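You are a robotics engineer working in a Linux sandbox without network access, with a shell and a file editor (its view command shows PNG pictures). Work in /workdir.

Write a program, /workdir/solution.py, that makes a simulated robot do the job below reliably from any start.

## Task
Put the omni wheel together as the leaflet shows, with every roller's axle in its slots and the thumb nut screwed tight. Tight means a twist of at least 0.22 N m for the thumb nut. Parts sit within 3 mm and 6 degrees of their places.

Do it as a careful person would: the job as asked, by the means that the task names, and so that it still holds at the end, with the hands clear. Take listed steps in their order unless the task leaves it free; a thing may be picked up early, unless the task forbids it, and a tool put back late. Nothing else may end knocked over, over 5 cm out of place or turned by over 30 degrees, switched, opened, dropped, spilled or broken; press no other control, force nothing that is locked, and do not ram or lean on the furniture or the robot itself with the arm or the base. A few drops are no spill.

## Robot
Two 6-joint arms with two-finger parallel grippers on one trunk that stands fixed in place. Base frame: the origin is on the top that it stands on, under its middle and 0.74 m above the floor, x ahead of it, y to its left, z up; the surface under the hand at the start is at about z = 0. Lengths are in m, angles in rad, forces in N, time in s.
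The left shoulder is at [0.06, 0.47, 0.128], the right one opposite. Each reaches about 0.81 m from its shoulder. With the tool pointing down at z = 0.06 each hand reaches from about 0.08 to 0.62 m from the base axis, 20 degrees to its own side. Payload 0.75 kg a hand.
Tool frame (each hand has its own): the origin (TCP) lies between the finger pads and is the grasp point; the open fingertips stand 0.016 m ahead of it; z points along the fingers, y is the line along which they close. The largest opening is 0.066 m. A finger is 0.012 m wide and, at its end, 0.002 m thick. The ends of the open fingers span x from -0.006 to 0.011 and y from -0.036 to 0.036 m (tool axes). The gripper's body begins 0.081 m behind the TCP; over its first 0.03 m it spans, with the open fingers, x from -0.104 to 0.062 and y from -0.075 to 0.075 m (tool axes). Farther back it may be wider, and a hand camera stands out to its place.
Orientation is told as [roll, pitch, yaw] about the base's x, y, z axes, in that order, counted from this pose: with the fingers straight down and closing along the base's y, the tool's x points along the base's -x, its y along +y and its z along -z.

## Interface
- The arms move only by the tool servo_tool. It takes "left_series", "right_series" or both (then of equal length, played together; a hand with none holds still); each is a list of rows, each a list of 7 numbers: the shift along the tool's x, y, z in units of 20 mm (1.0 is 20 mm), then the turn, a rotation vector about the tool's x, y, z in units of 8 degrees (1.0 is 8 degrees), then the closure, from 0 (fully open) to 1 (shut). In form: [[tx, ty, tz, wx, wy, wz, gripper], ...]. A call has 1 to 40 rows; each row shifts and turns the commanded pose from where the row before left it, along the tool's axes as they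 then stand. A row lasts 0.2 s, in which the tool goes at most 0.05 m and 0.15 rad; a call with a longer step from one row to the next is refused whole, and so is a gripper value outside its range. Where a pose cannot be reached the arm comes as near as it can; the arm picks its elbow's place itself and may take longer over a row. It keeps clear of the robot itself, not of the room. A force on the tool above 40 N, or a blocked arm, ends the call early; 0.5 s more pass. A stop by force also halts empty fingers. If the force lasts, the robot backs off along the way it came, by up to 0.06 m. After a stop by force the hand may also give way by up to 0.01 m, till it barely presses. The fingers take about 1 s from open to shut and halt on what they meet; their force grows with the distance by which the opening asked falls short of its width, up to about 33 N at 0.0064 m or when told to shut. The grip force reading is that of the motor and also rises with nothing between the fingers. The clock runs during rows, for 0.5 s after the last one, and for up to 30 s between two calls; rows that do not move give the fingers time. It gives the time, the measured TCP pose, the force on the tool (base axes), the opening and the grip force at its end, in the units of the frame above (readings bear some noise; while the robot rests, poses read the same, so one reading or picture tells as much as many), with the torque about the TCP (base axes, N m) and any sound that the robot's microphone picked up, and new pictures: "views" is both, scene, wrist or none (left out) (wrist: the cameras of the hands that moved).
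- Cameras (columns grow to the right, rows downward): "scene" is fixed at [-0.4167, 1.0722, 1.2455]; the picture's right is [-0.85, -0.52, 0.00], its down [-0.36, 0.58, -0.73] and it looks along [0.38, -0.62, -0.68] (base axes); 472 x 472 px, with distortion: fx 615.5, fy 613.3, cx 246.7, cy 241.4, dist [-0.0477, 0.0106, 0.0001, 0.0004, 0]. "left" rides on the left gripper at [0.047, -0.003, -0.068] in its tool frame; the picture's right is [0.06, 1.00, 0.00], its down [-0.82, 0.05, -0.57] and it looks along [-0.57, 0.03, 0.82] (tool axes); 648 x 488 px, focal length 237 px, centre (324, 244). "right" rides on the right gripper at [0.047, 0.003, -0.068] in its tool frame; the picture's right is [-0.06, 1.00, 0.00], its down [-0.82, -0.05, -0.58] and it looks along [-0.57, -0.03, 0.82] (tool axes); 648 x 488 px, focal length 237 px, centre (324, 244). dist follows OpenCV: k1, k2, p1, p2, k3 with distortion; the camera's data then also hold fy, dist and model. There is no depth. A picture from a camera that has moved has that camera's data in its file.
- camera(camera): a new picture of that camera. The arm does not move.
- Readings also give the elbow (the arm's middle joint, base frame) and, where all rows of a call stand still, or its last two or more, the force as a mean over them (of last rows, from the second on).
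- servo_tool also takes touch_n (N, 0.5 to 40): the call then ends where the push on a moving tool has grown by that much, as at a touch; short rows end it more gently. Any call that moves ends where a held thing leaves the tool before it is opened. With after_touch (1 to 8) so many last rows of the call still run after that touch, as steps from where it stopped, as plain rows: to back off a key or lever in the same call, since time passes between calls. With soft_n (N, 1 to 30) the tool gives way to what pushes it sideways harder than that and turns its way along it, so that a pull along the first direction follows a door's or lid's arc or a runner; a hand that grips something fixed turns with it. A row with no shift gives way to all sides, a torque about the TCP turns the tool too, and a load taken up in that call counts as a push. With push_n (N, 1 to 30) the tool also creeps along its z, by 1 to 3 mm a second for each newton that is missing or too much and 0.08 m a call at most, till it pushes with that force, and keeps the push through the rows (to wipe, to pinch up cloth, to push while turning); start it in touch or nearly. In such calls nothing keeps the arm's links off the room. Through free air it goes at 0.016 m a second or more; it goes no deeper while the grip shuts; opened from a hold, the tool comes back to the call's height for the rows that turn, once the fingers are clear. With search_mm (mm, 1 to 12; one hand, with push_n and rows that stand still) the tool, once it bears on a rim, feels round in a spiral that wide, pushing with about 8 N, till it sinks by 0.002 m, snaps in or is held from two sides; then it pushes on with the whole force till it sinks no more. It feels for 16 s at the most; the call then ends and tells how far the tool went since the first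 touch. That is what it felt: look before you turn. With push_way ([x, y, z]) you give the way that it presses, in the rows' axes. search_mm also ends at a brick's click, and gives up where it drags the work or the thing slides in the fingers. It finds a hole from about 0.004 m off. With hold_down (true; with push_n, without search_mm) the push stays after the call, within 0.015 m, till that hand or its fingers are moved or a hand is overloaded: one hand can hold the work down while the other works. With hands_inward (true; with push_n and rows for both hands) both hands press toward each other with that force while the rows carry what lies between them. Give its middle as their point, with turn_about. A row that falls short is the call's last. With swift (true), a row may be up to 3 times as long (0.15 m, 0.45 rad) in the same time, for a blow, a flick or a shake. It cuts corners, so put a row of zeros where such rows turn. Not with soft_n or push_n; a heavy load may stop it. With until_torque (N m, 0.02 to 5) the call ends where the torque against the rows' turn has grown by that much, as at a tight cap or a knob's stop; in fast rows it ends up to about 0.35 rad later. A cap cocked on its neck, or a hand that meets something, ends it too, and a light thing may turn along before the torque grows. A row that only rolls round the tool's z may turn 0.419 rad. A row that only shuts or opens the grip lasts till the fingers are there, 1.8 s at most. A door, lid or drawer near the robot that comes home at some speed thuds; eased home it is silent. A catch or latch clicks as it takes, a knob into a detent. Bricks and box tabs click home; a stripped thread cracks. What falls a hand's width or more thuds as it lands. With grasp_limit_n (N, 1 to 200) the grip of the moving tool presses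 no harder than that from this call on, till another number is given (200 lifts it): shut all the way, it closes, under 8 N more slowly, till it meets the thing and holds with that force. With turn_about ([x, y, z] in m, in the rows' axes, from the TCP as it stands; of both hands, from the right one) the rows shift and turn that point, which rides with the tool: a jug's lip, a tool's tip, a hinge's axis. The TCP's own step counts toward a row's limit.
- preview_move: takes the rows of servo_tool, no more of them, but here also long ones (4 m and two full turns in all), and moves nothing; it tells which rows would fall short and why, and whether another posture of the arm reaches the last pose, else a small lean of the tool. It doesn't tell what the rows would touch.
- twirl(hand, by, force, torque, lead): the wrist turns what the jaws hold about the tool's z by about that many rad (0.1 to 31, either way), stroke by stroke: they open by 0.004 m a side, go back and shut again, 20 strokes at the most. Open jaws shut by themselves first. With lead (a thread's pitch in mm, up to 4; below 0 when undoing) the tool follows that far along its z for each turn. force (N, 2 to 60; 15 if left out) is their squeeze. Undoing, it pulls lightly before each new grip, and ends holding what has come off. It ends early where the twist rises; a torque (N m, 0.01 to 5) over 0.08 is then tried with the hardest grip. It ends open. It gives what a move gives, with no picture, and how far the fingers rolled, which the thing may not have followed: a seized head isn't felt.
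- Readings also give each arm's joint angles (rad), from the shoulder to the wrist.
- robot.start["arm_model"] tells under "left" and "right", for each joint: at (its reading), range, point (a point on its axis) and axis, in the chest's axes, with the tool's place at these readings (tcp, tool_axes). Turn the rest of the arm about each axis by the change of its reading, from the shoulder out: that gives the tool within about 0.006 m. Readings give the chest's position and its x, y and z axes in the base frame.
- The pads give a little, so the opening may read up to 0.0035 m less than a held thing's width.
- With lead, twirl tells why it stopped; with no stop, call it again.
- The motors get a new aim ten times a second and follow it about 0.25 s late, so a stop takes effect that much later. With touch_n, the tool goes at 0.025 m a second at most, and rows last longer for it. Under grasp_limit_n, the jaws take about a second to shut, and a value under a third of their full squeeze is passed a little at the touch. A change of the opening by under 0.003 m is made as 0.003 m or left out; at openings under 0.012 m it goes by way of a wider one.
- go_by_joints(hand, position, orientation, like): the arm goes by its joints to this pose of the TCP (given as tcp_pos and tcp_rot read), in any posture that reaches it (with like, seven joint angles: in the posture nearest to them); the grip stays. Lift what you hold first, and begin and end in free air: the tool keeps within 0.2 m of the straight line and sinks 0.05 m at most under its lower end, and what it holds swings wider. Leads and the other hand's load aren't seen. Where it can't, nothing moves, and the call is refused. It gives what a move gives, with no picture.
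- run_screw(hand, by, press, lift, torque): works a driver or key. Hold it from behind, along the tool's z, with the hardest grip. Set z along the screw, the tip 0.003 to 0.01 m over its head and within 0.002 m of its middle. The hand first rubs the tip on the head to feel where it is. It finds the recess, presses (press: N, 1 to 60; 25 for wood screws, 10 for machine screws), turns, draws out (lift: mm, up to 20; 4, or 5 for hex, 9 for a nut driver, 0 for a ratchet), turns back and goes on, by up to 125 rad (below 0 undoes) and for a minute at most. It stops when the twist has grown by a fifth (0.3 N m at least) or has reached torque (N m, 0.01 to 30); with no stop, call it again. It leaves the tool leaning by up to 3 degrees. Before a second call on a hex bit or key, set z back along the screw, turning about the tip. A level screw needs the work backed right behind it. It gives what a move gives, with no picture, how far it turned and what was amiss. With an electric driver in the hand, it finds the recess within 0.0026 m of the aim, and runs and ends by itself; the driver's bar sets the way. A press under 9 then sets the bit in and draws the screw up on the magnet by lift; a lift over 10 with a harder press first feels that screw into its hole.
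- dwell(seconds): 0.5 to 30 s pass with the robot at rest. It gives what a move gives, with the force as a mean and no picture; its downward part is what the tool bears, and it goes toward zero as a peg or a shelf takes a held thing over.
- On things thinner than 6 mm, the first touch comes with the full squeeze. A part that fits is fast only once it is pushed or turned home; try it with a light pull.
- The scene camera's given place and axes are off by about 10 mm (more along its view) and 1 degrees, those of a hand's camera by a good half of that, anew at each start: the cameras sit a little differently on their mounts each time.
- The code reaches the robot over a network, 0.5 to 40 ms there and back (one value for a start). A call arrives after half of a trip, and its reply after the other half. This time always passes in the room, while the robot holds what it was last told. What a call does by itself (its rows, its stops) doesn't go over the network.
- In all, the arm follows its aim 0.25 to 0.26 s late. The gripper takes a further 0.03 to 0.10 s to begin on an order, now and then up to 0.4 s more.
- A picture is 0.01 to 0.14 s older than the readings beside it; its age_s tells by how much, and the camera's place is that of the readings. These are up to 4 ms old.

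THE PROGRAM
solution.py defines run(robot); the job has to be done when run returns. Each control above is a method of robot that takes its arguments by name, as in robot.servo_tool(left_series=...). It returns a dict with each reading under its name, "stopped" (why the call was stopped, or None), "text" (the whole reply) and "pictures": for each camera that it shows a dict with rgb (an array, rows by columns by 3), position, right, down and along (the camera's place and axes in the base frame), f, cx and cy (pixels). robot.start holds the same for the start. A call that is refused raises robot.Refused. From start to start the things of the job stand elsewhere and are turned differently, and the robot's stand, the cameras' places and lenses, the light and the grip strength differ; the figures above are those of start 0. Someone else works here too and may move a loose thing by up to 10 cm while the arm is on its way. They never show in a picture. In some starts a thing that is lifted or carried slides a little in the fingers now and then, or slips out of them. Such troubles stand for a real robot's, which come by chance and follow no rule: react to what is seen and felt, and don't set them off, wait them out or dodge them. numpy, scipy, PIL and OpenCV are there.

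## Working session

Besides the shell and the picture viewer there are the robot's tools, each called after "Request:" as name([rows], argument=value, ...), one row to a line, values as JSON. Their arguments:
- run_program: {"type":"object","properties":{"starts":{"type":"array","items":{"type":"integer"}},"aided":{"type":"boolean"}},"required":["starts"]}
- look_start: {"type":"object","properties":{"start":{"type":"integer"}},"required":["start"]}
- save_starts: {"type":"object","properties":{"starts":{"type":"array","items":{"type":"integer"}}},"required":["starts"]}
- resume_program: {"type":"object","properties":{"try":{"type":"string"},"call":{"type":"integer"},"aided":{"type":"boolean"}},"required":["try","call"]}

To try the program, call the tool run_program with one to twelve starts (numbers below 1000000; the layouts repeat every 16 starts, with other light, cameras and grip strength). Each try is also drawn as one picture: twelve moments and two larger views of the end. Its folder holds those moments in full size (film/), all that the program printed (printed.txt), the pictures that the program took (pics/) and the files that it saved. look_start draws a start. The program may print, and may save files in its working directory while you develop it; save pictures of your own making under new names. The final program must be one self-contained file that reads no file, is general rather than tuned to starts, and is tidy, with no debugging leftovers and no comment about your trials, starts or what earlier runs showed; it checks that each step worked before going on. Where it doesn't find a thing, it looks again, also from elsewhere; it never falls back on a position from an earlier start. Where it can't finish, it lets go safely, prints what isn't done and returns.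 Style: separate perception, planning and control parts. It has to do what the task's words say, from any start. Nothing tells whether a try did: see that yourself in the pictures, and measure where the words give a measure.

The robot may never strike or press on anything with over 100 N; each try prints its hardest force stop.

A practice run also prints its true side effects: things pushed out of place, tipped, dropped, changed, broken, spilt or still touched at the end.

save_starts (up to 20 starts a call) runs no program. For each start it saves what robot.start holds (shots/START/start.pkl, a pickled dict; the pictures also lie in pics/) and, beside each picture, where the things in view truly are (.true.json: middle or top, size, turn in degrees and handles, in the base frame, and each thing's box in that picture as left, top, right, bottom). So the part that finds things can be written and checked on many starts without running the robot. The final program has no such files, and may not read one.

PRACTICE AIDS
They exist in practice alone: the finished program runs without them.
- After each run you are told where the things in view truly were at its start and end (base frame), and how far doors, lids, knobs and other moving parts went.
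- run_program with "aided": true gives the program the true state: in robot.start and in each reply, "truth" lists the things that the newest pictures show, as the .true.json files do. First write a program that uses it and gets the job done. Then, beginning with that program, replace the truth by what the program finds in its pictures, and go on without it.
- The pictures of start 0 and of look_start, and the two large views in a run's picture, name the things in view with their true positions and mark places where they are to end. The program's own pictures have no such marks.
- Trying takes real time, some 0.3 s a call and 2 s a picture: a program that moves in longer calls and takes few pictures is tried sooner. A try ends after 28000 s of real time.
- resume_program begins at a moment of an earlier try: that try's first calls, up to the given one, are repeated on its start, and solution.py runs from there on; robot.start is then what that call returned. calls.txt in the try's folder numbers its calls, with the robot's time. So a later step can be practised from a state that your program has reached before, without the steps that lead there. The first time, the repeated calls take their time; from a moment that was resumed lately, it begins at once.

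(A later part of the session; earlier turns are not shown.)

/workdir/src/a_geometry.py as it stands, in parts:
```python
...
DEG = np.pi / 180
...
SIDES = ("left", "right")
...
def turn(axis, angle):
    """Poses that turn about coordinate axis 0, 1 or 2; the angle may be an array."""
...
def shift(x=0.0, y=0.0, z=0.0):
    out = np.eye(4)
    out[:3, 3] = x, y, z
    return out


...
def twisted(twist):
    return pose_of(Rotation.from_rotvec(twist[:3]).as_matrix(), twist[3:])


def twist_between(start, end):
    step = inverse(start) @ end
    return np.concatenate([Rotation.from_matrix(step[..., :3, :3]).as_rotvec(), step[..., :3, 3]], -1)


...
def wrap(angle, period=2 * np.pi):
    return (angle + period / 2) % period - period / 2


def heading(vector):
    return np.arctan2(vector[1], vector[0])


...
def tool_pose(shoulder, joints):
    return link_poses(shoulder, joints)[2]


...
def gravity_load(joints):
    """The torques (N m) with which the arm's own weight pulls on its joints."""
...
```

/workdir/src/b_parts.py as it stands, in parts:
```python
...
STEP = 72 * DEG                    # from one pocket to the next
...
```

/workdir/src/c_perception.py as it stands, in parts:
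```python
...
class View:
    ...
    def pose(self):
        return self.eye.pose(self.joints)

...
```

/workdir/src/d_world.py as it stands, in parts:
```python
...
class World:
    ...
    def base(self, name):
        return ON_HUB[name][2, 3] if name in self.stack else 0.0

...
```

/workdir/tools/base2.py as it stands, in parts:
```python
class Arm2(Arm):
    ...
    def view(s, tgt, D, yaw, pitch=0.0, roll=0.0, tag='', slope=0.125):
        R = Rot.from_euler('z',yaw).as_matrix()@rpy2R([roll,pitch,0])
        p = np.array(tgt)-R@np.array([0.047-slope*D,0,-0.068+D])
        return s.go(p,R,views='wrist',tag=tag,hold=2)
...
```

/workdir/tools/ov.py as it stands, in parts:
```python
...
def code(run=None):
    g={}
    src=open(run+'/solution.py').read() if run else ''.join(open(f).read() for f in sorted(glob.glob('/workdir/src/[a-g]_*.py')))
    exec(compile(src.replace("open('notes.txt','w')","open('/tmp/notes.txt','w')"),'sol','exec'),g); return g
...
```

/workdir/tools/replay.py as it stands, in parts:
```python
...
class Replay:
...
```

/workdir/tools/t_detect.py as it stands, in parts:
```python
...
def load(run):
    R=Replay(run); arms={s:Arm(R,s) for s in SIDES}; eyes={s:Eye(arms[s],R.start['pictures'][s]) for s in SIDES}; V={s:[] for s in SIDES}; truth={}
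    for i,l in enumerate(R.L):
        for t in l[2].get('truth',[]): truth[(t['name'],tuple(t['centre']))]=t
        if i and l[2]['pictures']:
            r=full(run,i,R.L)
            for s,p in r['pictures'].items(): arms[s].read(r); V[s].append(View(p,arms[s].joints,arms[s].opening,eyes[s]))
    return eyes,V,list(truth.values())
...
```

Request:
run_program(starts=[0,1,2,4,6,10,12,14], aided=true)

```text
start 0: the program ran to its end; ended at 965 s after 484 calls; force stops 0; side effects: none; picture: runs/025_start0/film.png
truly, at the start (base frame, m): wheel hub middle [0.317, -0.014, 0.042], turned -173.0 degrees; blue hub plate middle [0.287, 0.349, 0.021], turned 148.0 degrees; black hub plate middle [0.08, -0.213, 0.012], turned -62.0 degrees; roller middle [0.214, 0.187, 0.021], turned 4.0 degrees; roller middle [0.272, 0.191, 0.021], turned 4.0 degrees; roller middle [0.329, 0.194, 0.021], turned 4.0 degrees; roller middle [0.388, 0.198, 0.021], turned -176.0 degrees; roller middle [0.446, 0.201, 0.021], turned -176.0 degrees; roller middle [0.215, -0.169, 0.021], turned 2.0 degrees; roller middle [0.273, -0.167, 0.021], turned 2.0 degrees; roller middle [0.331, -0.164, 0.021], turned 2.0 degrees; roller middle [0.39, -0.162, 0.021], turned -178.0 degrees; roller middle [0.448, -0.16, 0.021], turned -178.0 degrees; thumb nut middle [0.32, -0.253, 0.007], turned -168.0 degrees; roller holder middle [0.33, 0.194, 0.011], turned -86.0 degrees; roller holder middle [0.331, -0.164, 0.011], turned -88.0 degrees
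truly, at the end (base frame, m): wheel hub middle [0.323, -0.002, 0.042], turned 158.0 degrees; blue hub plate middle [0.322, -0.002, 0.039], turned 85.0 degrees; black hub plate middle [0.322, -0.001, 0.06], turned -95.0 degrees; roller middle [0.326, 0.05, 0.015], turned -94.0 degrees; roller middle [0.356, 0.037, 0.045], turned 49.0 degrees; roller middle [0.295, 0.043, 0.045], turned -59.0 degrees; roller middle [0.369, -0.022, 0.045], turned 157.0 degrees; roller middle [0.288, -0.041, 0.015], turned -130.0 degrees; roller middle [0.274, 0.018, 0.015], turned -23.0 degrees; roller middle [0.317, -0.054, 0.045], turned 85.0 degrees; roller middle [0.349, -0.046, 0.015], turned 122.0 degrees; roller middle [0.272, -0.013, 0.045], turned -167.0 degrees; thumb nut middle [0.322, -0.002, 0.079], turned 131.0 degrees; roller holder middle [0.329, 0.194, 0.011], turned -86.0 degrees; roller holder middle [0.332, -0.165, 0.011], turned -88.0 degrees
The wheel is assembled and its nut is tight.
484 965s END real 2107

start 1: the program ran to its end; ended at 1045 s after 532 calls; force stops 0; side effects: none; picture: runs/025_start1/film.png
truly, at the start (base frame, m): wheel hub middle [0.32, 0.077, 0.042], turned 59.0 degrees; blue hub plate middle [0.337, 0.41, 0.021], turned 142.0 degrees; black hub plate middle [0.253, -0.268, 0.012], turned -87.0 degrees; roller middle [0.262, 0.245, 0.021], turned 3.0 degrees; roller middle [0.32, 0.248, 0.021], turned 3.0 degrees; roller middle [0.378, 0.251, 0.021], turned -177.0 degrees; roller middle [0.436, 0.254, 0.021], turned -177.0 degrees; roller middle [0.152, -0.1, 0.021], turned 2.0 degrees; roller middle [0.21, -0.098, 0.021], turned 2.0 degrees; roller middle [0.268, -0.096, 0.021], turned 2.0 degrees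; roller middle [0.327, -0.094, 0.021], turned -178.0 degrees; roller middle [0.385, -0.091, 0.021], turned -178.0 degrees; thumb nut middle [0.461, -0.178, 0.007], turned -178.0 degrees; roller holder middle [0.32, 0.248, 0.011], turned -87.0 degrees; roller holder middle [0.268, -0.096, 0.011], turned -88.0 degrees; wheel leaflet middle [0.607, 0.034, 0.133], turned -91.0 degrees
truly, at the end (base frame, m): wheel hub middle [0.258, 0.036, 0.042], turned 47.0 degrees; blue hub plate middle [0.258, 0.037, 0.039], turned 46.0 degrees; black hub plate middle [0.26, 0.036, 0.06], turned 153.0 degrees; roller middle [0.295, 0.074, 0.015], turned -134.0 degrees; roller middle [0.234, 0.083, 0.015], turned -62.0 degrees; roller middle [0.309, 0.045, 0.045], turned 9.0 degrees; roller middle [0.305, 0.014, 0.015], turned 154.0 degrees; roller middle [0.266, 0.088, 0.045], turned -98.0 degrees; roller middle [0.212, 0.06, 0.045], turned -27.0 degrees; roller middle [0.282, -0.009, 0.045], turned 118.0 degrees; roller middle [0.222, 0.001, 0.045], turned -134.0 degrees; roller middle [0.207, 0.028, 0.015], turned 10.0 degrees; thumb nut middle [0.259, 0.037, 0.079], turned 59.0 degrees; roller holder middle [0.319, 0.249, 0.011], turned -87.0 degrees; roller holder middle [0.267, -0.097, 0.011], turned -88.0 degrees
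Setback: the black is not properly in the hand
The wheel is assembled and its nut is tight.
532 1045s END real 2139

start 2: the program ran to its end; ended at 1270 s after 551 calls; force stops 0; side effects: none; picture: runs/025_start2/film.png
truly, at the start (base frame, m): wheel hub middle [0.289, 0.062, 0.042], turned 135.0 degrees; blue hub plate middle [0.313, 0.443, 0.021], turned -11.0 degrees; black hub plate middle [0.525, -0.273, 0.012], turned -2.0 degrees; roller middle [0.182, 0.255, 0.021], turned -3.0 degrees; roller middle [0.24, 0.252, 0.021], turned -3.0 degrees; roller middle [0.297, 0.249, 0.021], turned -3.0 degrees; roller middle [0.356, 0.245, 0.021], turned 177.0 degrees; roller middle [0.414, 0.242, 0.021], turned 177.0 degrees; roller middle [0.187, -0.119, 0.021], turned -5.0 degrees; roller middle [0.245, -0.124, 0.021], turned -5.0 degrees; roller middle [0.303, -0.129, 0.021], turned -5.0 degrees; roller middle [0.361, -0.134, 0.021], turned 175.0 degrees; roller middle [0.419, -0.14, 0.021], turned 175.0 degrees; thumb nut middle [0.499, -0.141, 0.007], turned 8.0 degrees; roller holder middle [0.303, -0.129, 0.011], turned -95.0 degrees; roller holder middle [0.298, 0.249, 0.011], turned -93.0 degrees
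truly, at the end (base frame, m): wheel hub middle [0.288, 0.061, 0.042], turned 132.0 degrees; blue hub plate middle [0.287, 0.062, 0.039], turned -84.0 degrees; black hub plate middle [0.525, -0.273, 0.012], turned -2.0 degrees; roller middle [0.281, 0.113, 0.045], turned -84.0 degrees; roller middle [0.253, 0.1, 0.015], turned -48.0 degrees; roller middle [0.334, 0.083, 0.045], turned 24.0 degrees; roller middle [0.338, 0.051, 0.015], turned 168.0 degrees; roller middle [0.313, 0.107, 0.015], turned -120.0 degrees; roller middle [0.322, 0.023, 0.045], turned 133.0 degrees; roller middle [0.24, 0.041, 0.015], turned 24.0 degrees; roller middle [0.261, 0.016, 0.045], turned 60.0 degrees; roller middle [0.236, 0.072, 0.045], turned -12.0 degrees; thumb nut middle [0.499, -0.141, 0.007], turned 8.0 degrees; roller holder middle [0.294, 0.251, 0.011], turned -93.0 degrees; roller holder middle [0.3, -0.13, 0.011], turned -95.0 degrees
Setback: the black is not where it was
Setback: the black is not where it was
Setback: the black is not where it was
Setback: the black is not where it was
Setback: the black is not where it was
Setback: the black is not where it was
Setback: the black is not where it was
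Setback: the black is not where it was
Setback: the black is not where it was
Setback: the black is not where it was
Setback: the black is not where it was
Setback: the black is not where it was
Setback: the black is not where it was
Not done: mount the black plate, put on the nut, tighten the nut.
551 1270s END real 1916

start 4: the program ran to its end; ended at 1114 s after 570 calls; force stops 1, the hardest at 40 N; side effects: none; picture: runs/025_start4/film.png
truly, at the start (base frame, m): wheel hub middle [0.387, 0.028, 0.042], turned -165.0 degrees; blue hub plate middle [0.199, 0.014, 0.021], turned 120.0 degrees; black hub plate middle [0.096, -0.278, 0.012], turned -162.0 degrees; roller middle [0.171, 0.18, 0.021], turned -4.0 degrees; roller middle [0.229, 0.176, 0.021], turned -4.0 degrees; roller middle [0.287, 0.172, 0.021], turned -4.0 degrees; roller middle [0.345, 0.169, 0.021], turned 176.0 degrees; roller middle [0.403, 0.165, 0.021], turned 176.0 degrees; roller middle [0.212, -0.16, 0.021], turned 0.0 degrees; roller middle [0.27, -0.16, 0.021], turned 0.0 degrees; roller middle [0.328, -0.16, 0.021], turned 0.0 degrees; roller middle [0.386, -0.16, 0.021], turned 180.0 degrees; roller middle [0.444, -0.16, 0.021], turned 180.0 degrees; thumb nut middle [0.387, -0.087, 0.007], turned 177.0 degrees; roller holder middle [0.328, -0.16, 0.011], turned -90.0 degrees; roller holder middle [0.287, 0.172, 0.011], turned -94.0 degrees
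truly, at the end (base frame, m): wheel hub middle [0.355, 0.01, 0.042], turned -169.0 degrees; blue hub plate middle [0.354, 0.009, 0.039], turned 118.0 degrees; black hub plate middle [0.353, 0.011, 0.06], turned -62.0 degrees; roller middle [0.329, 0.055, 0.015], turned -61.0 degrees; roller middle [0.39, 0.047, 0.015], turned -133.0 degrees; roller middle [0.308, 0.032, 0.045], turned -26.0 degrees; roller middle [0.405, 0.018, 0.045], turned -170.0 degrees; roller middle [0.361, 0.06, 0.045], turned -98.0 degrees; roller middle [0.4, -0.013, 0.015], turned 155.0 degrees; roller middle [0.347, -0.042, 0.015], turned -97.0 degrees; roller middle [0.303, 0.0, 0.015], turned 10.0 degrees; roller middle [0.317, -0.028, 0.045], turned 46.0 degrees; roller middle [0.378, -0.036, 0.045], turned 118.0 degrees; thumb nut middle [0.354, 0.01, 0.079], turned 157.0 degrees; roller holder middle [0.288, 0.172, 0.011], turned -94.0 degrees; roller holder middle [0.327, -0.161, 0.011], turned -90.0 degrees
Setback: the right wrist was stopped: stopped in row 6 (right hand): the force on the tool passed its limit at 40 N (the readings are from after the stop); the commanded pose is now the measured one
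The wheel is assembled and its nut is tight.
570 1114s END real 2325

start 6: the program ran to its end; ended at 1085 s after 567 calls; force stops 0; side effects: none; picture: runs/025_start6/film.png
truly, at the start (base frame, m): wheel hub middle [0.137, 0.072, 0.042], turned -88.0 degrees; blue hub plate middle [0.35, 0.397, 0.021], turned 43.0 degrees; black hub plate middle [0.021, -0.294, 0.012], turned 11.0 degrees; roller middle [0.121, 0.242, 0.021], turned -2.0 degrees; roller middle [0.179, 0.239, 0.021], turned -2.0 degrees; roller middle [0.237, 0.237, 0.021], turned -2.0 degrees; roller middle [0.296, 0.234, 0.021], turned 178.0 degrees; roller middle [0.354, 0.232, 0.021], turned 178.0 degrees; roller middle [0.101, -0.135, 0.021], turned 14.0 degrees; roller middle [0.157, -0.121, 0.021], turned 14.0 degrees; roller middle [0.213, -0.107, 0.021], turned 14.0 degrees; roller middle [0.27, -0.093, 0.021], turned -166.0 degrees; roller middle [0.327, -0.079, 0.021], turned -166.0 degrees; thumb nut middle [0.313, -0.001, 0.007], turned 174.0 degrees; wheel leaflet middle [0.489, 0.02, 0.133], turned -89.0 degrees; roller holder middle [0.214, -0.107, 0.011], turned -76.0 degrees
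truly, at the end (base frame, m): wheel hub middle [0.263, 0.057, 0.042], turned 122.0 degrees; blue hub plate middle [0.263, 0.058, 0.039], turned -166.0 degrees; black hub plate middle [0.262, 0.06, 0.06], turned -58.0 degrees; roller middle [0.259, 0.006, 0.015], turned 86.0 degrees; roller middle [0.311, 0.038, 0.015], turned 158.0 degrees; roller middle [0.229, 0.018, 0.045], turned 50.0 degrees; roller middle [0.314, 0.071, 0.045], turned -166.0 degrees; roller middle [0.29, 0.014, 0.045], turned 122.0 degrees; roller middle [0.215, 0.078, 0.045], turned 159.0 degrees; roller middle [0.212, 0.046, 0.015], turned 14.0 degrees; roller middle [0.236, 0.102, 0.015], turned -58.0 degrees; roller middle [0.296, 0.098, 0.015], turned -130.0 degrees; roller middle [0.267, 0.11, 0.045], turned 86.0 degrees; thumb nut middle [0.263, 0.058, 0.079], turned 100.0 degrees; roller holder middle [0.234, 0.238, 0.011], turned -92.0 degrees; roller holder middle [0.213, -0.107, 0.011], turned -76.0 degrees
Setback: the blue is not where it was
The wheel is assembled and its nut is tight.
567 1085s END real 2286

start 10: the program ran to its end; ended at 1944 s after 827 calls; force stops 0; side effects: none; picture: runs/025_start10/film.png
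truly, at the start (base frame, m): wheel hub middle [0.368, -0.102, 0.042], turned 177.0 degrees; blue hub plate middle [0.268, 0.25, 0.021], turned -102.0 degrees; black hub plate middle [0.248, -0.425, 0.012], turned 21.0 degrees; roller middle [0.139, 0.055, 0.021], turned -4.0 degrees; roller middle [0.197, 0.051, 0.021], turned -4.0 degrees; roller middle [0.255, 0.048, 0.021], turned -4.0 degrees; roller middle [0.314, 0.044, 0.021], turned 176.0 degrees; roller middle [0.371, 0.04, 0.021], turned 176.0 degrees; roller middle [0.23, -0.27, 0.021], turned 6.0 degrees; roller middle [0.288, -0.264, 0.021], turned 6.0 degrees; roller middle [0.346, -0.257, 0.021], turned 6.0 degrees; roller middle [0.404, -0.25, 0.021], turned -174.0 degrees; roller middle [0.462, -0.244, 0.021], turned -174.0 degrees; thumb nut middle [0.223, -0.081, 0.007], turned -149.0 degrees; roller holder middle [0.255, 0.048, 0.011], turned -94.0 degrees; roller holder middle [0.346, -0.257, 0.011], turned -84.0 degrees
truly, at the end (base frame, m): wheel hub middle [0.367, -0.103, 0.042], turned 174.0 degrees; blue hub plate middle [0.366, -0.103, 0.039], turned -115.0 degrees; black hub plate middle [0.366, -0.104, 0.06], turned 65.0 degrees; roller middle [0.376, -0.154, 0.045], turned -79.0 degrees; roller middle [0.418, -0.109, 0.045], turned -6.0 degrees; roller middle [0.328, -0.068, 0.045], turned 137.0 degrees; roller middle [0.389, -0.055, 0.045], turned -115.0 degrees; roller middle [0.344, -0.15, 0.015], turned 66.0 degrees; roller middle [0.404, -0.137, 0.015], turned -42.0 degrees; roller middle [0.315, -0.096, 0.015], turned -7.0 degrees; roller middle [0.321, -0.128, 0.045], turned -151.0 degrees; thumb nut middle [0.37, -0.098, 0.086], turned 158.0 degrees; roller holder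 middle [0.343, -0.259, 0.011], turned -83.0 degrees
Setback: the right arm was stopped: stopped in row 9 (right hand): the held thing left the tool; the commanded pose is now the measured one
Setback: the nut is not on the stud
Setback: the nut is not on the stud
Setback: the nut is not on the stud
Setback: the nut is not on the stud
Setback: the nut is not on the stud
Setback: the nut is not on the stud
Setback: the nut is not on the stud
Setback: the nut is not on the stud
Setback: the nut is not on the stud
Setback: the nut is not on the stud
Setback: the nut is not on the stud
Setback: the nut is not on the stud
Not done: put on the nut, tighten the nut.
827 1944s END real 2948

start 12: the program ran to its end; ended at 991 s after 399 calls; force stops 0; side effects: none; picture: runs/025_start12/film.png
truly, at the start (base frame, m): wheel hub middle [0.191, -0.004, 0.042], turned 116.0 degrees; blue hub plate middle [0.454, 0.311, 0.021], turned 7.0 degrees; black hub plate middle [0.151, -0.301, 0.012], turned 91.0 degrees; roller middle [0.132, 0.163, 0.021], turned -7.0 degrees; roller middle [0.189, 0.156, 0.021], turned -7.0 degrees; roller middle [0.247, 0.149, 0.021], turned -7.0 degrees; roller middle [0.305, 0.143, 0.021], turned 173.0 degrees; roller middle [0.363, 0.136, 0.021], turned 173.0 degrees; roller middle [0.219, -0.164, 0.021], turned 4.0 degrees; roller middle [0.277, -0.16, 0.021], turned 4.0 degrees; roller middle [0.335, -0.156, 0.021], turned 4.0 degrees; roller middle [0.394, -0.152, 0.021], turned -176.0 degrees; roller middle [0.451, -0.148, 0.021], turned -176.0 degrees; thumb nut middle [0.431, -0.066, 0.007], turned 34.0 degrees; roller holder middle [0.247, 0.149, 0.011], turned -97.0 degrees; roller holder middle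 [0.335, -0.156, 0.011], turned -86.0 degrees
truly, at the end (base frame, m): wheel hub middle [0.191, -0.004, 0.042], turned 115.0 degrees; blue hub plate middle [0.454, 0.311, 0.021], turned 7.0 degrees; black hub plate middle [0.151, -0.301, 0.012], turned 91.0 degrees; roller middle [0.132, 0.163, 0.021], turned -7.0 degrees; roller middle [0.19, 0.157, 0.021], turned -7.0 degrees; roller middle [0.228, 0.033, 0.015], turned -137.0 degrees; roller middle [0.139, -0.009, 0.015], turned 8.0 degrees; roller middle [0.169, 0.045, 0.015], turned -65.0 degrees; roller middle [0.219, -0.164, 0.021], turned 4.0 degrees; roller middle [0.18, -0.053, 0.015], turned -101.0 degrees; roller middle [0.335, -0.156, 0.021], turned 4.0 degrees; roller middle [0.236, -0.027, 0.015], turned 151.0 degrees; roller middle [0.451, -0.148, 0.021], turned -176.0 degrees; thumb nut middle [0.431, -0.066, 0.007], turned 34.0 degrees; roller holder middle [0.335, -0.156, 0.011], turned -86.0 degrees; roller holder middle [0.248, 0.15, 0.011], turned -97.0 degrees
Setback: the blue is not where it was
Setback: the blue is not where it was
Setback: the blue is not where it was
Setback: the blue is not where it was
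Setback: the blue is not where it was
Setback: the blue is not where it was
Setback: the blue is not where it was
Setback: the blue is not where it was
Setback: the blue is not where it was
Setback: the blue is not where it was
Setback: the blue is not where it was
Setback: the blue is not where it was
Setback: the blue is not where it was
Not done: seat 5 roller(s), mount the blue plate, mount the black plate, put on the nut, tighten the nut.
399 991s END real 1449

start 14: the program ran to its end; ended at 1824 s after 808 calls; force stops 2, the hardest at 40 N; side effects: none; picture: runs/025_start14/film.png
truly, at the start (base frame, m): wheel hub middle [0.363, 0.005, 0.042], turned -58.0 degrees; blue hub plate middle [0.359, 0.327, 0.021], turned 0.0 degrees; black hub plate middle [0.222, -0.319, 0.012], turned 123.0 degrees; roller middle [0.164, 0.14, 0.021], turned 3.0 degrees; roller middle [0.222, 0.144, 0.021], turned 3.0 degrees; roller middle [0.28, 0.147, 0.021], turned 3.0 degrees; roller middle [0.339, 0.151, 0.021], turned -177.0 degrees; roller middle [0.397, 0.154, 0.021], turned -177.0 degrees; roller middle [0.202, -0.137, 0.021], turned -4.0 degrees; roller middle [0.26, -0.141, 0.021], turned -4.0 degrees; roller middle [0.318, -0.145, 0.021], turned -4.0 degrees; roller middle [0.377, -0.149, 0.021], turned 176.0 degrees; roller middle [0.435, -0.152, 0.021], turned 176.0 degrees; thumb nut middle [0.053, -0.088, 0.007], turned -124.0 degrees; roller holder middle [0.28, 0.147, 0.011], turned -87.0 degrees; roller holder middle [0.318, -0.145, 0.011], turned -94.0 degrees
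truly, at the end (base frame, m): wheel hub middle [0.364, 0.005, 0.042], turned -63.0 degrees; blue hub plate middle [0.365, 0.004, 0.039], turned 9.0 degrees; black hub plate middle [0.364, 0.003, 0.06], turned 45.0 degrees; roller middle [0.319, 0.028, 0.015], turned -27.0 degrees; roller middle [0.374, 0.055, 0.015], turned -100.0 degrees; roller middle [0.342, 0.051, 0.045], turned -63.0 degrees; roller middle [0.402, 0.04, 0.045], turned -135.0 degrees; roller middle [0.328, -0.032, 0.015], turned 44.0 degrees; roller middle [0.388, -0.042, 0.015], turned 116.0 degrees; roller middle [0.314, -0.004, 0.045], turned 8.0 degrees; roller middle [0.357, -0.047, 0.045], turned 81.0 degrees; roller middle [0.412, -0.02, 0.045], turned 153.0 degrees; thumb nut middle [0.391, 0.023, 0.068], turned 166.0 degrees; roller holder middle [0.281, 0.148, 0.011], turned -87.0 degrees; roller holder middle [0.319, -0.145, 0.011], turned -94.0 degrees
Setback: the black plate does not go down
Setback: the nut is not on the stud
Setback: the nut is not on the stud
Setback: the nut is not on the stud
Setback: the nut is not on the stud
Setback: the left arm was stopped: stopped in row 3 (left hand): the force on the tool passed its limit at 40 N (the readings are from after the stop); the commanded pose is now the measured one
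Setback: the nut is not on the stud
Setback: the nut is not on the stud
Setback: the nut is not on the stud
Setback: the nut is not on the stud
Setback: the left arm was stopped: stopped in row 3 (left hand): the force on the tool passed its limit at 40 N (the readings are from after the stop); the commanded pose is now the measured one
Setback: the nut is not on the stud
Setback: the nut is not on the stud
Not done: put on the nut, tighten the nut.
808 1824s END real 2867
```

```bash
cd /workdir; for s in 2 12 6; do echo == $s; grep -n -m1 -B9 -A14 SETBACK runs/025_start$s/notes.txt | cut -c1-170; done; grep -h -e stand -e survey runs/025_start*/notes.txt | sort | uniq -c | sort -rn | head -20
```

```text
== 2
223-291 581s D0 [ 0.6 -0.  -0.3]
224-291 581s D [ 0.6 -0.  -0.3]
225-295 587s star blue 0.92/239
226-295 587s roller  0.99/69
227-295 587s seated [-0.1 -1.3 -0.9]deg [-0.4 -0.1 -0.5]
228-295 587s next black right 0.64 True
229-297 594s star black 0.92/312
230-297 594s moved black
231-297 594s rejected black
232:297 594s SETBACK the black is not where it was
233-316 638s star blue 0.86/288
234-316 638s star blue 0.94/290
235-316 638s star blue 0.96/44
236-316 638s star blue 0.00/0
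237-316 638s star blue 0.77/263
238-316 638s star blue 0.82/173
239-316 638s star blue 0.78/157
240-316 638s star blue 0.93/183
241-316 638s star black 0.95/380
242-316 638s star black 0.94/376
243-316 638s star black 0.93/113
244-316 638s star black 0.93/189
245-316 638s star black 0.96/99
246-316 638s star black 0.00/0
== 12
133-138 292s D0 [-1.   0.4 -0.2]
134-138 292s D [-1.   0.4 -0.2]
135-142 298s star hub 0.94/234
136-142 298s roller  0.90/89
137-142 298s seated [-0.1 -0.3  0.5]deg [ 0.5  0.3 -1.6]
138-142 298s next blue left 0.24 True
139-145 308s star blue 0.92/543
140-145 308s moved blue
141-145 308s rejected blue
142:145 308s SETBACK the blue is not where it was
143-164 351s star hub 0.94/301
144-164 351s star hub 0.94/321
145-164 351s star hub 0.00/0
146-164 351s star hub 0.00/0
147-164 351s star hub 0.89/303
148-164 351s moved hub
149-164 351s star hub 0.88/307
150-164 351s star hub 0.85/33
151-164 351s star hub 1.00/16
152-164 351s star blue 0.90/604
153-164 351s star blue 0.91/605
154-164 351s star blue 0.91/127
155-164 351s star blue 0.88/337
156-164 351s star blue 0.87/105
== 6
132-169 327s B0 [-1.3 -0.7 10.4]
133-170 328s B [-1.7  0.4 12.4]
134-171 331s D0 [-0.4 -0.3 -0.5]
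135-171 331s D [-0.4 -0.3 -0.5]
136-175 337s star hub 0.97/224
137-175 337s roller  1.00/73
138-175 337s seated [0.  1.4 0.7]deg [-0.4  0.2 -1. ]
139-175 337s next blue left 0.28 True
140-178 350s star blue 0.06/35
141:178 350s SETBACK the blue is not where it was
142-197 393s star hub 0.90/303
143-197 393s star hub 0.91/263
144-197 393s star hub 0.78/78
145-197 393s star hub 0.95/203
146-197 393s star hub 0.96/219
147-197 393s star hub 0.94/289
148-197 393s star hub 0.00/0
149-197 393s star hub 0.00/0
150-197 393s star blue 0.93/342
151-197 393s star blue 0.88/135
152-197 393s star blue 0.90/605
153-197 393s star blue 0.88/628
154-197 393s star blue 0.00/0
155-197 393s star blue 0.00/0
      8 20 40s survey [] set()
      1 824 1925s survey ['nut'] set()
      1 806 1876s survey ['nut'] set()
      1 804 1801s survey ['nut'] set()
      1 786 1822s survey ['nut'] set()
      1 786 1753s survey ['nut'] set()
      1 768 1774s survey ['nut'] set()
      1 765 1694s survey ['nut'] set()
      1 748 1720s survey ['nut'] set()
      1 747 1646s survey ['nut'] set()
      1 730 1670s survey ['nut'] set()
      1 724 1587s survey ['nut'] set()
      1 710 1616s survey ['nut'] set()
      1 706 1538s survey ['nut'] set()
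      1 692 1567s survey ['nut'] set()
      1 686 1483s survey ['nut'] set()
      1 672 1514s survey ['nut'] set()
      1 668 1434s survey ['nut'] set()
      1 654 1465s survey ['nut'] set()
      1 647 1376s survey ['nut'] set()
```

```bash
cd /workdir; cat tools/replay.py tools/ov.py tools/mont.py; ls runs/025_start12/pics | head -40 | tr '\n' ' '
```

```text
import pickle, numpy as np, glob
from PIL import Image
def picfile(run,i,L,k):
    n=sum(k in l[2]['pictures'] for l in L[:i]); return sorted(glob.glob(f'{run}/pics/*_{k}.png'),key=lambda f:int(f.split('/')[-1].split('_')[0]))[n]
def full(run, i, L):
    r = dict(L[i][2]); r['pictures'] = {k: dict(v, rgb=np.array(Image.open(picfile(run,i,L,k)).convert('RGB'))) for k, v in r['pictures'].items()}; return r
class Replay:
    class Refused(Exception): pass
    def __init__(s, run):
        s.run=run; s.L = pickle.load(open(run+'/log.pkl','rb')); s.i = 0; s.start = full(run,0,s.L)
    def __getattr__(s, name):
        def call(**kw):
            s.i += 1; assert s.L[s.i][0]==name, (s.i,name,s.L[s.i][0]); return full(s.run,s.i,s.L)
        return call
import sys,time; sys.path[:0]=['/workdir/tools']
from replay import *; from mont import mont
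def code(run=None):
    g={}
    src=open(run+'/solution.py').read() if run else ''.join(open(f).read() for f in sorted(glob.glob('/workdir/src/[a-g]_*.py')))
    exec(compile(src.replace("open('notes.txt','w')","open('/tmp/notes.txt','w')"),'sol','exec'),g); return g
def draw(g,view,shape,pose,cover=(),crop=None,z=3,im=None):
    import cv2
    if im is None: im=cv2.resize(np.clip(255*(view.rgb/255.)**.7,0,255).astype(np.uint8),None,fx=z,fy=z,interpolation=cv2.INTER_CUBIC)
    seen=view.visible(shape,pose,cover); P,D=(x[seen] for x in shape.contour(np.linalg.inv(pose)[:3,3])); px,n,_=view.normals(pose,P,D)
    if len(px):
        o,s=view.nearest_edges(px,n,1,shape.orange)
        for p,a,b in zip(px,o,s): cv2.circle(im,tuple(np.round(((p+.5)*z-.5)*8).astype(int)),10,(0,255,0) if abs(a)<.6 and b>5 else ((255,0,0) if b>5 else (0,120,255)),-1,cv2.LINE_AA,3)
    return im
import sys
from PIL import Image, ImageDraw
def mont(files, out, cols=2, rot=False, scale=1.0, crop=None, label=True):
    ims=[]
    for f in files:
        im = Image.open(f).convert('RGB') if isinstance(f,str) else Image.fromarray(f)
        if crop: im=im.crop(crop)
        if rot: im=im.rotate(180)
        if scale!=1: im=im.resize((int(im.width*scale),int(im.height*scale)),Image.LANCZOS)
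        if label and isinstance(f,str): ImageDraw.Draw(im).text((3,3),f.split('/')[-1],fill=(255,255,0))
        ims.append(im)
    w=max(i.width for i in ims); h=max(i.height for i in ims)
    M=Image.new('RGB',(w*cols,h*((len(ims)+cols-1)//cols)))
    for i,im in enumerate(ims): M.paste(im,(w*(i%cols),h*(i//cols)))
    M.save(out)
000_left.json 000_left.png 000_right.json 000_right.png 000_scene.json 000_scene.png 006_right.json 006_right.png 008_right.json 008_right.png 011_right.json 011_right.png 013_right.json 013_right.png 018_left.json 018_left.png 020_left.json 020_left.png 023_left.json 023_left.png 025_left.json 025_left.png 029_right.json 029_right.png 038_right.json 038_right.png 040_right.json 040_right.png 057_right.json 057_right.png 060_right.json 060_right.png 067_right.json 067_right.png 069_right.json 069_right.png 082_right.json 082_right.png 086_left.json 086_left.png 
```

```bash
cd /workdir; grep -e ' stand ' -e ' next [bn]' -e moved -e rejected runs/025_start*/notes.txt | cut -c10-120 | awk -F: '{c[$1]++; if(c[$1]<=12) print}'; for s in 1 4 10 14; do echo == $s; grep -m1 -B16 -A1 SETBACK runs/025_start$s/notes.txt | cut -c1-200; done
```

```text
start0/notes.txt:144 293s next blue left 0.54 True
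start0/notes.txt:301 593s next black right 0.43 True
start0/notes.txt:324 642s next nut right 0.38 True
start1/notes.txt:20 40s stand left 0.22 [318.2  78.8] [260.  30.]
start1/notes.txt:165 337s next blue left 0.32 True
start1/notes.txt:327 636s next black right 0.49 True
start1/notes.txt:379 751s next nut right 0.72 True
start10/notes.txt:162 315s next blue left 0.53 False
start10/notes.txt:176 345s next blue right 0.33 True
start10/notes.txt:207 413s next blue right 0.34 True
start10/notes.txt:355 703s next black right 0.40 True
start10/notes.txt:384 760s next nut right 0.32 True
start12/notes.txt:78 180s moved hub
start12/notes.txt:103 227s moved hub
start12/notes.txt:125 272s moved hub
start12/notes.txt:142 298s next blue left 0.24 True
start12/notes.txt:145 308s moved blue
start12/notes.txt:145 308s rejected blue
start12/notes.txt:164 351s moved hub
start12/notes.txt:164 351s next blue left 0.25 True
start12/notes.txt:166 365s moved blue
start12/notes.txt:166 365s rejected blue
start12/notes.txt:185 407s next blue left 0.25 True
start12/notes.txt:187 421s moved blue
start14/notes.txt:161 317s next blue left 0.59 True
start14/notes.txt:351 647s next black right 0.62 True
start14/notes.txt:429 813s next nut right 2.34 True
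start2/notes.txt:139 292s next blue left 0.32 True
start2/notes.txt:295 587s next black right 0.64 True
start2/notes.txt:297 594s moved black
start2/notes.txt:297 594s rejected black
start2/notes.txt:316 638s next black right 0.64 True
start2/notes.txt:318 650s moved black
start2/notes.txt:318 650s rejected black
start2/notes.txt:337 694s next black right 0.64 True
start2/notes.txt:339 706s moved black
start2/notes.txt:339 706s rejected black
start2/notes.txt:358 750s next black right 0.63 True
start2/notes.txt:360 762s moved black
start4/notes.txt:20 40s stand left 0.55 [386.2  28.6] [350.  10.]
start4/notes.txt:169 336s next blue left 0.43 True
start4/notes.txt:330 636s next black right 0.66 True
start4/notes.txt:359 693s next nut right 0.81 True
start6/notes.txt:20 40s stand left 0.17 [132.9  67.9] [240.  80.]
start6/notes.txt:175 337s next blue left 0.28 True
start6/notes.txt:197 393s next blue left 0.29 True
start6/notes.txt:369 705s next black right 0.80 True
start6/notes.txt:400 762s next nut left 0.61 True
start6/notes.txt:440 852s moved black
start6/notes.txt:450 873s moved black
start6/notes.txt:460 893s moved black
start6/notes.txt:470 912s moved black
start6/notes.txt:479 932s moved black
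== 1
314 616s star blue 0.93/171
315 619s A0 [-1.   0.7 11.9]
317 621s A [-0.7  0.6 12.5]
318 623s B0 [-1.8  0.6 10.5]
322 627s B [-1.7  0.6 13.3]
323 630s D0 [-0.8  0.5  0.4]
323 630s D [-0.8  0.5  0.4]
327 636s star blue 0.88/196
327 636s roller  0.97/71
327 636s seated [-0.  -1.6  0.2]deg [-0.4  0.2 -0.8]
327 636s next black right 0.49 True
329 643s star black 0.88/292
333 649s pick black [-0.1 -0.2 -0.2]deg [-0.5  0.4 -0.2]
337 658s load black 0.84/225
337 658s star blue 0.91/177
339 663s load black 0.30/80
339 663s SETBACK the black is not properly in the hand
357 709s star blue 0.00/0
== 4
458 883s star black 0.90/199
458 883s started nut  0.80/80
458 883s gap 1.19 6.41 -95.94 [('wheel', [0.356, 0.012, 0.042], -167.0, 0), ('thumb', [0.354, 0.011, 0.08], 61.0, 0)]
458 883s brace [  1.9 338.    0.8  19.5] 0.51 34.96 [-30.  55.  30.]
463 890s friction 0.04
466 895s at nut [-0.  -0.1  0. ]deg [-0.3  0.4  0.8]
470 907s star black 0.75/163
471 912s brace at [-0.4  0.8  2. ]
472 916s braced [ 2.6 -4.1  1.6] F [-1.3  2.7 15.5] T [0.02, -0.12, 0.15] roll -1.53 w 0.00 None 
475 918s star black 0.87/200
475 918s started nut  0.72/72
475 918s gap 1.22 5.90 -95.79 [('wheel', [0.355, 0.011, 0.042], -167.0, 0), ('thumb', [0.354, 0.011, 0.08], 61.0, 0)]
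481 926s at nut [ 0.1  0.1 -0. ]deg [-0.1 -0.   0.8]
483 928s twist 5.00 0.04 32.20 [-167.0, 57.0] 
484 930s twist 17.00 0.00 32.20 [-168.0, 44.0] 
485 932s roll stop stopped in row 6 (right hand): the force on the tool passed its limit at 40 N (the readings are from after the stop); the commanded pose is now the measured one
492 949s SETBACK the right wrist was stopped: stopped in row 6 (right hand): the force on the tool passed its limit at 40 N (the readings are from after the stop); the commanded pose is now the measur
512 992s star black 0.93/246
== 10
150 298s A [ 0.3  0.1 13.2]
151 300s B0 [-1.5 -1.4 10.3]
155 304s B [-1.2  0.4 13.7]
156 307s D0 [-0.7  0.1  1.3]
158 309s D [-0.4 -0.   0.8]
162 315s star hub 0.96/220
162 315s roller  1.00/71
162 315s seated [-0.   0.4 -0.7]deg [ 0.5  0.1 -0.3]
162 315s next blue left 0.53 False
164 321s star blue 0.91/527
167 326s pick blue [-0.2  0.3  0.4]deg [0.5 0.3 0.4]
171 336s load blue 0.85/381
176 345s star blue 0.86/460
176 345s next blue right 0.33 True
179 358s star blue 0.87/492
184 365s pick blue [ 0.1 -0.   0.1]deg [ 0.8 -0.7  0.4]
187 369s SETBACK the right arm was stopped: stopped in row 9 (right hand): the held thing left the tool; the commanded pose is now the measured one
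207 413s star hub 0.89/218
== 14
363 671s star blue 0.86/123
365 676s load black 0.86/229
366 678s plate0 40.30 [ 0.3  0.2 -0.2]deg [-1.5  2.1 40.3]
368 680s plate 40.30 [ 0.2 -0.1 -0.1]deg [-0.8  0.4 38.6]
369 684s plate0 14.05 [-0.4 -0.3  0.2]deg [-0.4  1.1  9.8]
374 689s plate 14.05 [-0.2 -0.3  0.5]deg [-0.9  0.6 13. ]
375 691s plate0 13.50 [-0.1  0.   0.1]deg [-1.1  0.9 11.4]
378 694s plate 13.50 [0.  0.1 0.1]deg [-1.2  1.  12.5]
379 697s plate0 -0.50 [0.4 1.2 0. ]deg [-4.1  1.5 11.4]
384 702s plate -0.50 [-0.7  2.1 -0.7]deg [-4.7  1.   9.9]
385 702s load black 0.86/238
385 702s plate end [-0.2 -4.6 -1.1]deg [-1.3  2.  11.9]
387 711s wiggle 1.50 [0.2 1.2 1.4]deg [-2.8  1.8 11.5]
389 718s wiggle -1.50 [ 0.3  1.3 -1.6]deg [-3.2  1.4 11.6]
391 725s wiggle 3 [0.4 1.4 3. ]deg [-4.8  2.  11.4]
393 733s wiggle -3 [ 0.4  1.4 -2.9]deg [-4.5  2.3 11.5]
394 737s SETBACK the black plate does not go down
411 776s star blue 0.93/13
```

```bash
cd /workdir/tools; cat > h_cal.py <<'E'
import sys; from ov import *
def harvest(run):
    g=code(run); R=Replay(run); out=[]
    g['snap']=lambda job:None; g['Recorder'].save=lambda s:None
    up=g['Calibration'].update
    def update(s,view,name,base,found):
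        ok=up(s,view,name,base,found)
        if not out or out[-1]['pose'] is not found.pose:
            tr={t['name']:t for t in R.L[R.i][2].get('truth',[])}
            out.append(dict(i=R.i,side='left' if view.eye.shoulder[1]>0 else 'right',shoulder=view.eye.shoulder,joints=view.joints,mount=view.eye.mount,name=name,base=base,pose=found.pose,cert=found.certainty,sup=found.support,count=found.count,ok=ok,
              truth=tr.get({'hub':'wheel hub','blue':'blue hub plate','black':'black hub plate'}[name]),seen=view.pose@found.pose,errors=view.eye.errors.copy()))
        return ok
    g['Calibration'].update=update
    g['MOST_SETBACKS']=3
    g['run'](R)
    pickle.dump(out,open(run+'/cal.pkl','wb')); print(run,len(out))
for r in sys.argv[1:]: harvest(r)
E
(python3 h_cal.py ../runs/025_start{0,1,2,4} > /tmp/h1.txt 2>&1 &  python3 h_cal.py ../runs/025_start{6,10,12,14} > /tmp/h2.txt 2>&1; wait); cut -c1-200 /tmp/h1.txt /tmp/h2.txt | grep -v Setback
```

```text
The wheel is assembled and its nut is tight.
484 965s END real 46
../runs/025_start0 65
The wheel is assembled and its nut is tight.
532 1045s END real 55
../runs/025_start1 71
Not done: mount the black plate, put on the nut, tighten the nut.
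362 766s END real 65
../runs/025_start2 89
The wheel is assembled and its nut is tight.
570 1114s END real 57
../runs/025_start4 72
The wheel is assembled and its nut is tight.
567 1085s END real 60
../runs/025_start6 78
Not done: put on the nut, tighten the nut.
485 1021s END real 85
../runs/025_start10 97
Not done: seat 5 roller(s), mount the blue plate, mount the black plate, put on the nut, tighten the nut.
210 481s END real 61
../runs/025_start12 70
Not done: put on the nut, tighten the nut.
533 1075s END real 72
../runs/025_start14 81
```

```bash
cd /workdir/tools; cat > o.py <<'E'
from ov import *
g=code(); globals().update({k:v for k,v in g.items() if not k.startswith('__')})
np.set_printoptions(precision=1,suppress=True,linewidth=200)
for s,lo,hi in ((12,0,170),(2,280,330)):
    D=pickle.load(open(f'../runs/025_start{s}/cal.pkl','rb'))
    for d in D:
        if lo<=d['i']<=hi and (s==12 and d['side']=='left' or s==2 and d['side']=='right'):
            t=d['truth']; S=d['seen']
            print(d['i'],d['side'],d['name'],d['ok'],'%.2f/%d'%(d['sup'],d['count']),'q',np.round(d['joints']/DEG),'tilt',S[:2,2]/DEG,'dz %.1f'%(S[2,3]-d['base']),'dxy',t and S[:2,3]-1000*np.array(t['centre'][:2]))
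    print(d['errors'][:12]/DEG,d['errors'][12:])
E
python3 o.py
```

```text
20 left hub True 0.94/308 q [-37.   9.  81. -30.  92. -88.] tilt [0.1 0.2] dz -0.1 dxy [ 0.2 -0.1]
20 left hub True 0.96/437 q [-36.   2.  90. -24. 106. -55.] tilt [-0.   0.1] dz 0.0 dxy [4.  2.8]
20 left blue True 0.90/592 q [-37.   9.  81. -30.  92. -88.] tilt [-0.  -0.1] dz -0.3 dxy [4.1 3. ]
20 left blue True 0.91/603 q [-36.   2.  90. -24. 106. -55.] tilt [-0.1 -0. ] dz -0.2 dxy [3.7 4.2]
20 left blue True 0.88/211 q [-48.   3.  82.  -3. 114.  -9.] tilt [-0.6 -0.4] dz 0.4 dxy [2.5 5.6]
20 left blue True 0.91/263 q [ -7. -21. 101.  -1. 105.  -7.] tilt [-0.2  0.4] dz -1.4 dxy [0.4 6.8]
78 left hub False 0.94/254 q [-58.  26.  77. -27.  81. -11.] tilt [0.  0.3] dz 1.0 dxy [-10.6   3.3]
80 left hub True 0.97/225 q [-58.  29.  85. -28.  70.  -6.] tilt [0.1 0.1] dz 0.1 dxy [-11.2   4.4]
93 left hub True 0.96/272 q [-57.  23.  94. -28.  60.  -3.] tilt [0.1 0.1] dz -0.0 dxy [-11.4   4.7]
103 left hub False 0.89/221 q [-71.   8. 102. -12.  56. -97.] tilt [-0.1  0.1] dz 0.8 dxy [-10.2   1.4]
105 left hub True 0.92/206 q [-71.  15. 107. -14.  45. -94.] tilt [ 0.  -0.1] dz 0.3 dxy [-10.1   1.6]
113 left hub True 0.92/233 q [ -77.   13.  106.    1.   49. -109.] tilt [0.1 0. ] dz 0.1 dxy [-10.5   1. ]
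125 left hub False 0.86/175 q [-84.  33.  62.   6.  91.  -7.] tilt [-0.1  0.4] dz -1.3 dxy [-10.8   4.2]
127 left hub True 0.94/152 q [-84.  35.  72.   7.  79.  -9.] tilt [0.  0.3] dz -0.4 dxy [-10.4   4.4]
142 left hub True 0.94/234 q [-84.  41.  60.   6.  91.  -7.] tilt [-0.1  0.3] dz -0.1 dxy [-10.1   4.7]
145 left blue False 0.92/543 q [ -19.   17.   96.   -5.   67. -101.] tilt [0.3 0. ] dz -1.9 dxy [-3.  -3.7]
164 left hub True 0.94/301 q [-34.   8.  81. -35.  92. -87.] tilt [ 0.4 -0. ] dz 0.4 dxy [-5.8  1.9]
164 left hub True 0.94/321 q [-34.   2.  90. -29. 107. -54.] tilt [ 0.1 -0.1] dz 0.5 dxy [-5.5  2.3]
164 left blue True 0.90/604 q [-34.   8.  81. -35.  92. -87.] tilt [ 0.3 -0.4] dz -0.4 dxy [-3.9 -0.7]
164 left blue True 0.91/605 q [-34.   2.  90. -29. 107. -54.] tilt [ 0.  -0.1] dz -0.0 dxy [-3.1 -0.8]
164 left blue True 0.91/127 q [-45.   3.  82.  -8. 114.  -9.] tilt [-0.7  0.4] dz -1.1 dxy [-3.3 -0.7]
164 left blue True 0.88/337 q [ -5. -21. 102.  -5. 105.  -7.] tilt [0.3 0.3] dz -0.3 dxy [-3.9 -1. ]
166 left blue False 0.92/541 q [ -19.   17.   96.   -5.   67. -101.] tilt [0.2 0. ] dz -1.9 dxy [-2.6 -3.2]
[-2.4  0.5  0.9  5.1 -0.2  0.2  0.  -0.1  0.5  0.4 -0.1 -0. ] [ 3.7 -1.5 -2.5]
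280 right blue True 0.91/200 q [ 78.  44.  52. -15.  77.  -2.] tilt [-0.1  0.1] dz 0.1 dxy [-4.9  2.9]
295 right blue True 0.92/239 q [ 79.  35.  67. -16.  64.   3.] tilt [-0.1  0. ] dz 0.2 dxy [-5.   2.5]
297 right black False 0.92/312 q [ 22.  27.  85.   3.  59. -34.] tilt [-0.2 -0. ] dz 1.6 dxy [-2.9  3.2]
316 right blue True 0.86/288 q [38.  9. 81. 27. 91. 87.] tilt [0.1 0. ] dz -0.2 dxy [-5.4  3.4]
316 right blue True 0.94/290 q [ 37.   2.  90.  21. 105.  54.] tilt [-0.2  0. ] dz -0.1 dxy [-5.   3.4]
316 right black True 0.95/380 q [38.  9. 81. 27. 91. 87.] tilt [-0.3  0.1] dz -0.3 dxy [-3.7  2.5]
316 right black True 0.94/376 q [ 37.   2.  90.  21. 105.  54.] tilt [-0.1  0.1] dz 0.2 dxy [-3.5  3.1]
316 right black True 0.93/113 q [ 49.   4.  82.  -0. 113.   8.] tilt [-0.1  0.7] dz 1.2 dxy [-4.1  2.8]
316 right black True 0.93/189 q [  8. -21. 102.  -2. 104.   7.] tilt [-0.3 -0.3] dz -2.7 dxy [-1.3  5.3]
318 right black False 0.94/318 q [ 22.  27.  85.   3.  59. -34.] tilt [-0.2  0. ] dz 1.6 dxy [-2.8  3.5]
[-0.8  0.1 -0.5  3.1  1.1  0.3 -0.   0.1  0.  -0.2  0.   0. ] [ 0.8 -0.3  0.3]
```

```bash
cd /workdir/tools; cat > m_cal.py <<'E'
from ov import *
g=code(); globals().update({k:v for k,v in g.items() if not k.startswith('__')})
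np.set_printoptions(precision=2,suppress=True,linewidth=200)
from scipy.optimize import least_squares
sets=[]
for s in (0,1,2,4,6,10,12,14):
    D=pickle.load(open(f'../runs/025_start{s}/cal.pkl','rb'))
    for side in SIDES:
        d=[];seen=set()
        for x in D:
            key=(tuple(np.round(x['joints'],2)),x['name'])
            if x['side']==side and x['truth'] and x['count']>120 and key not in seen and x['truth']['tilt']==0 and np.linalg.norm(x['seen'][:2,3]-1000*np.array(x['truth']['centre'][:2]))<25: d.append(x); seen.add(key)
        sets.append((s,side,d))
def feats(q,kind):
    G=gravity_load(q); I=np.eye(6); F=[(I[k],2*DEG) for k in range(6)]
    if 'g' in kind: F+=[(I[k]*G[k],s*DEG) for k,s in((1,.1),(2,.2),(4,.6))]
    if 'r' in kind: F+=[(I[3]*G[3],1*DEG)]
    if 'b' in kind: F+=[(I[k]*np.tanh(G[k]/w),.5*DEG) for k,w in((3,.03),(4,.03))]
    if 'B' in kind: F+=[(I[k]*np.tanh(G[k]/w),.5*DEG) for k,w in((3,.15),(4,.15))]
    if 's' in kind: F+=[(I[k]*f(q[k]),1*DEG) for k in range(6) for f in(np.sin,np.cos)]
    if 'k' in kind: F+=[(I[k]*q[k],1*DEG) for k in range(6)]
    return np.array([f*s for f,s in F]).T
def solve(d,kind):
    Fs=[feats(x['joints'],kind) for x in d]; n=Fs[0].shape[1]
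    T=[]
    for x in d:
        t=x['truth']; yaw=heading(x['seen'][:,0]); T.append(shift(*1000*np.array(t['centre'][:2]),x['base'])@turn(2,yaw+wrap(t['yaw']*DEG-yaw,STEP/2)))
    W=[np.linalg.cholesky(np.linalg.inv(np.linalg.inv(x['cert'])+np.diag(np.array([.06*DEG,.06*DEG,.4*DEG,.4,.4,.2])**2))).T for x in d]
    Q=np.array([x['joints'] for x in d]);Fs=np.array(Fs);T=np.array(T);W=np.array(W);P=np.array([x['mount']@x['pose'] for x in d])
    def miss(p):
        seat=twisted(p[n:n+6]*[.25*DEG,.25*DEG,.25*DEG,1.5,.7,1.5]); base=twisted(p[n+6:]*[.3*DEG,.3*DEG,0,2,2,2]*('o' in kind))
        return twist_between(T,base@tool_pose(d[0]['shoulder'],Q+Fs@p[:n])@seat@P)
    r=least_squares(lambda p:np.r_[(W@miss(p)[...,None]).ravel(),p],np.zeros(n+12),loss='soft_l1',f_scale=2)
    J=r.jac; return miss(r.x),2*r.cost+np.linalg.slogdet(J.T@J)[1],r.x
if __name__=='__main__':
  for kind in sys.argv[1:]:
    R=[solve(d,kind) for _,_,d in sets]; M=np.vstack([r[0] for r in R])
    print(kind,'evid %.0f'%sum(r[1] for r in R),len(M),'rms',np.sqrt((M**2).mean(0))*[57.3,57.3,57.3,1,1,1]); print('   mean',np.mean([r[2] for r in R],0)); print('   sd  ',np.std([r[2] for r in R],0))
E
python3 m_cal.py g gr gb gB go gs gk
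```

```text
g evid 7907 569 rms [0.22 0.23 0.34 0.99 1.08 0.68]
   mean [-0.07  0.14 -0.02  0.2   0.11  0.24 -0.11 -0.06  0.03 -0.01 -0.12  0.02  0.66 -0.06 -0.18  0.    0.    0.    0.    0.    0.  ]
   sd   [0.42 0.41 0.31 1.13 0.62 1.06 0.43 0.67 0.42 0.62 0.23 0.1  0.24 0.55 0.58 0.   0.   0.   0.   0.   0.  ]
gr evid 7918 569 rms [0.22 0.23 0.34 1.   1.06 0.68]
   mean [-0.07  0.15 -0.    0.2   0.1   0.24 -0.11 -0.08 -0.05 -0.11 -0.02 -0.19  0.02  0.64 -0.06 -0.3   0.    0.    0.    0.    0.    0.  ]
   sd   [0.42 0.41 0.31 1.14 0.61 1.06 0.43 0.72 0.39 0.17 0.62 0.26 0.1  0.22 0.58 0.6  0.   0.   0.   0.   0.   0.  ]
gb evid 7866 569 rms [0.22 0.23 0.34 1.   1.03 0.68]
   mean [-0.07  0.15 -0.06  0.22  0.11  0.24 -0.12  0.05 -0.13 -0.05  0.05  0.03 -0.18  0.02  0.64 -0.13 -0.22  0.    0.    0.    0.    0.    0.  ]
   sd   [0.42 0.41 0.31 1.13 0.62 1.05 0.44 0.66 0.59 0.21 0.16 0.61 0.22 0.1  0.21 0.59 0.53 0.   0.   0.   0.   0.   0.  ]
gB evid 7901 569 rms [0.22 0.23 0.34 1.01 1.04 0.68]
   mean [-0.07  0.15 -0.02  0.21  0.1   0.24 -0.12 -0.04 -0.36 -0.05  0.11  0.02 -0.18  0.02  0.65 -0.11 -0.23  0.    0.    0.    0.    0.    0.  ]
   sd   [0.42 0.41 0.31 1.14 0.61 1.06 0.43 0.66 1.1  0.21 0.37 0.6  0.28 0.1  0.2  0.58 0.55 0.   0.   0.   0.   0.   0.  ]
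go evid 4628 569 rms [0.16 0.18 0.3  0.63 0.76 0.52]
   mean [-0.05 -0.01 -0.03  0.23  0.08  0.24  0.01  0.29 -0.1   0.02 -0.01  0.02  0.58 -0.   -0.04  0.1  -0.11 -0.    0.77 -0.24 -0.27]
   sd   [0.34 0.2  0.23 1.1  0.52 1.07 0.13 0.35 0.19 0.69 0.11 0.1  0.08 0.29 0.4  0.72 0.79 0.   1.62 0.84 0.64]
gs evid 6933 569 rms [0.2  0.21 0.36 0.8  0.9  0.64]
   mean [-0.03 -0.01 -0.03  0.1   0.2   0.23 -0.12  0.26 -0.42 -0.09 -0.09  0.06  0.33 -0.25  0.03 -0.02  0.22 -0.22  0.13  0.05  0.05  0.02 -0.08  0.02  0.62  0.01 -0.3   0.    0.    0.    0.    0.    0.  ]
   sd   [0.54 0.54 0.43 1.18 0.62 1.04 0.8  0.79 0.71 0.43 0.43 0.72 0.77 0.49 0.23 0.17 0.53 0.52 0.27 0.22 0.15 0.71 0.18 0.1  0.17 0.62 0.68 0.   0.   0.   0.   0.   0.  ]
gk evid 7085 569 rms [0.2  0.22 0.36 0.85 0.93 0.65]
   mean [-0.08  0.1   0.07  0.21  0.22  0.24  0.07 -0.19 -0.38 -0.13 -0.12 -0.06  0.03 -0.16  0.02 -0.02 -0.11  0.02  0.61 -0.06 -0.21  0.    0.    0.    0.    0.    0.  ]
   sd   [0.52 0.44 0.41 1.17 0.69 1.04 0.85 0.74 0.89 0.34 0.28 0.21 0.09 0.27 0.14 0.71 0.21 0.1  0.18 0.64 0.59 0.   0.   0.   0.   0.   0.  ]
```

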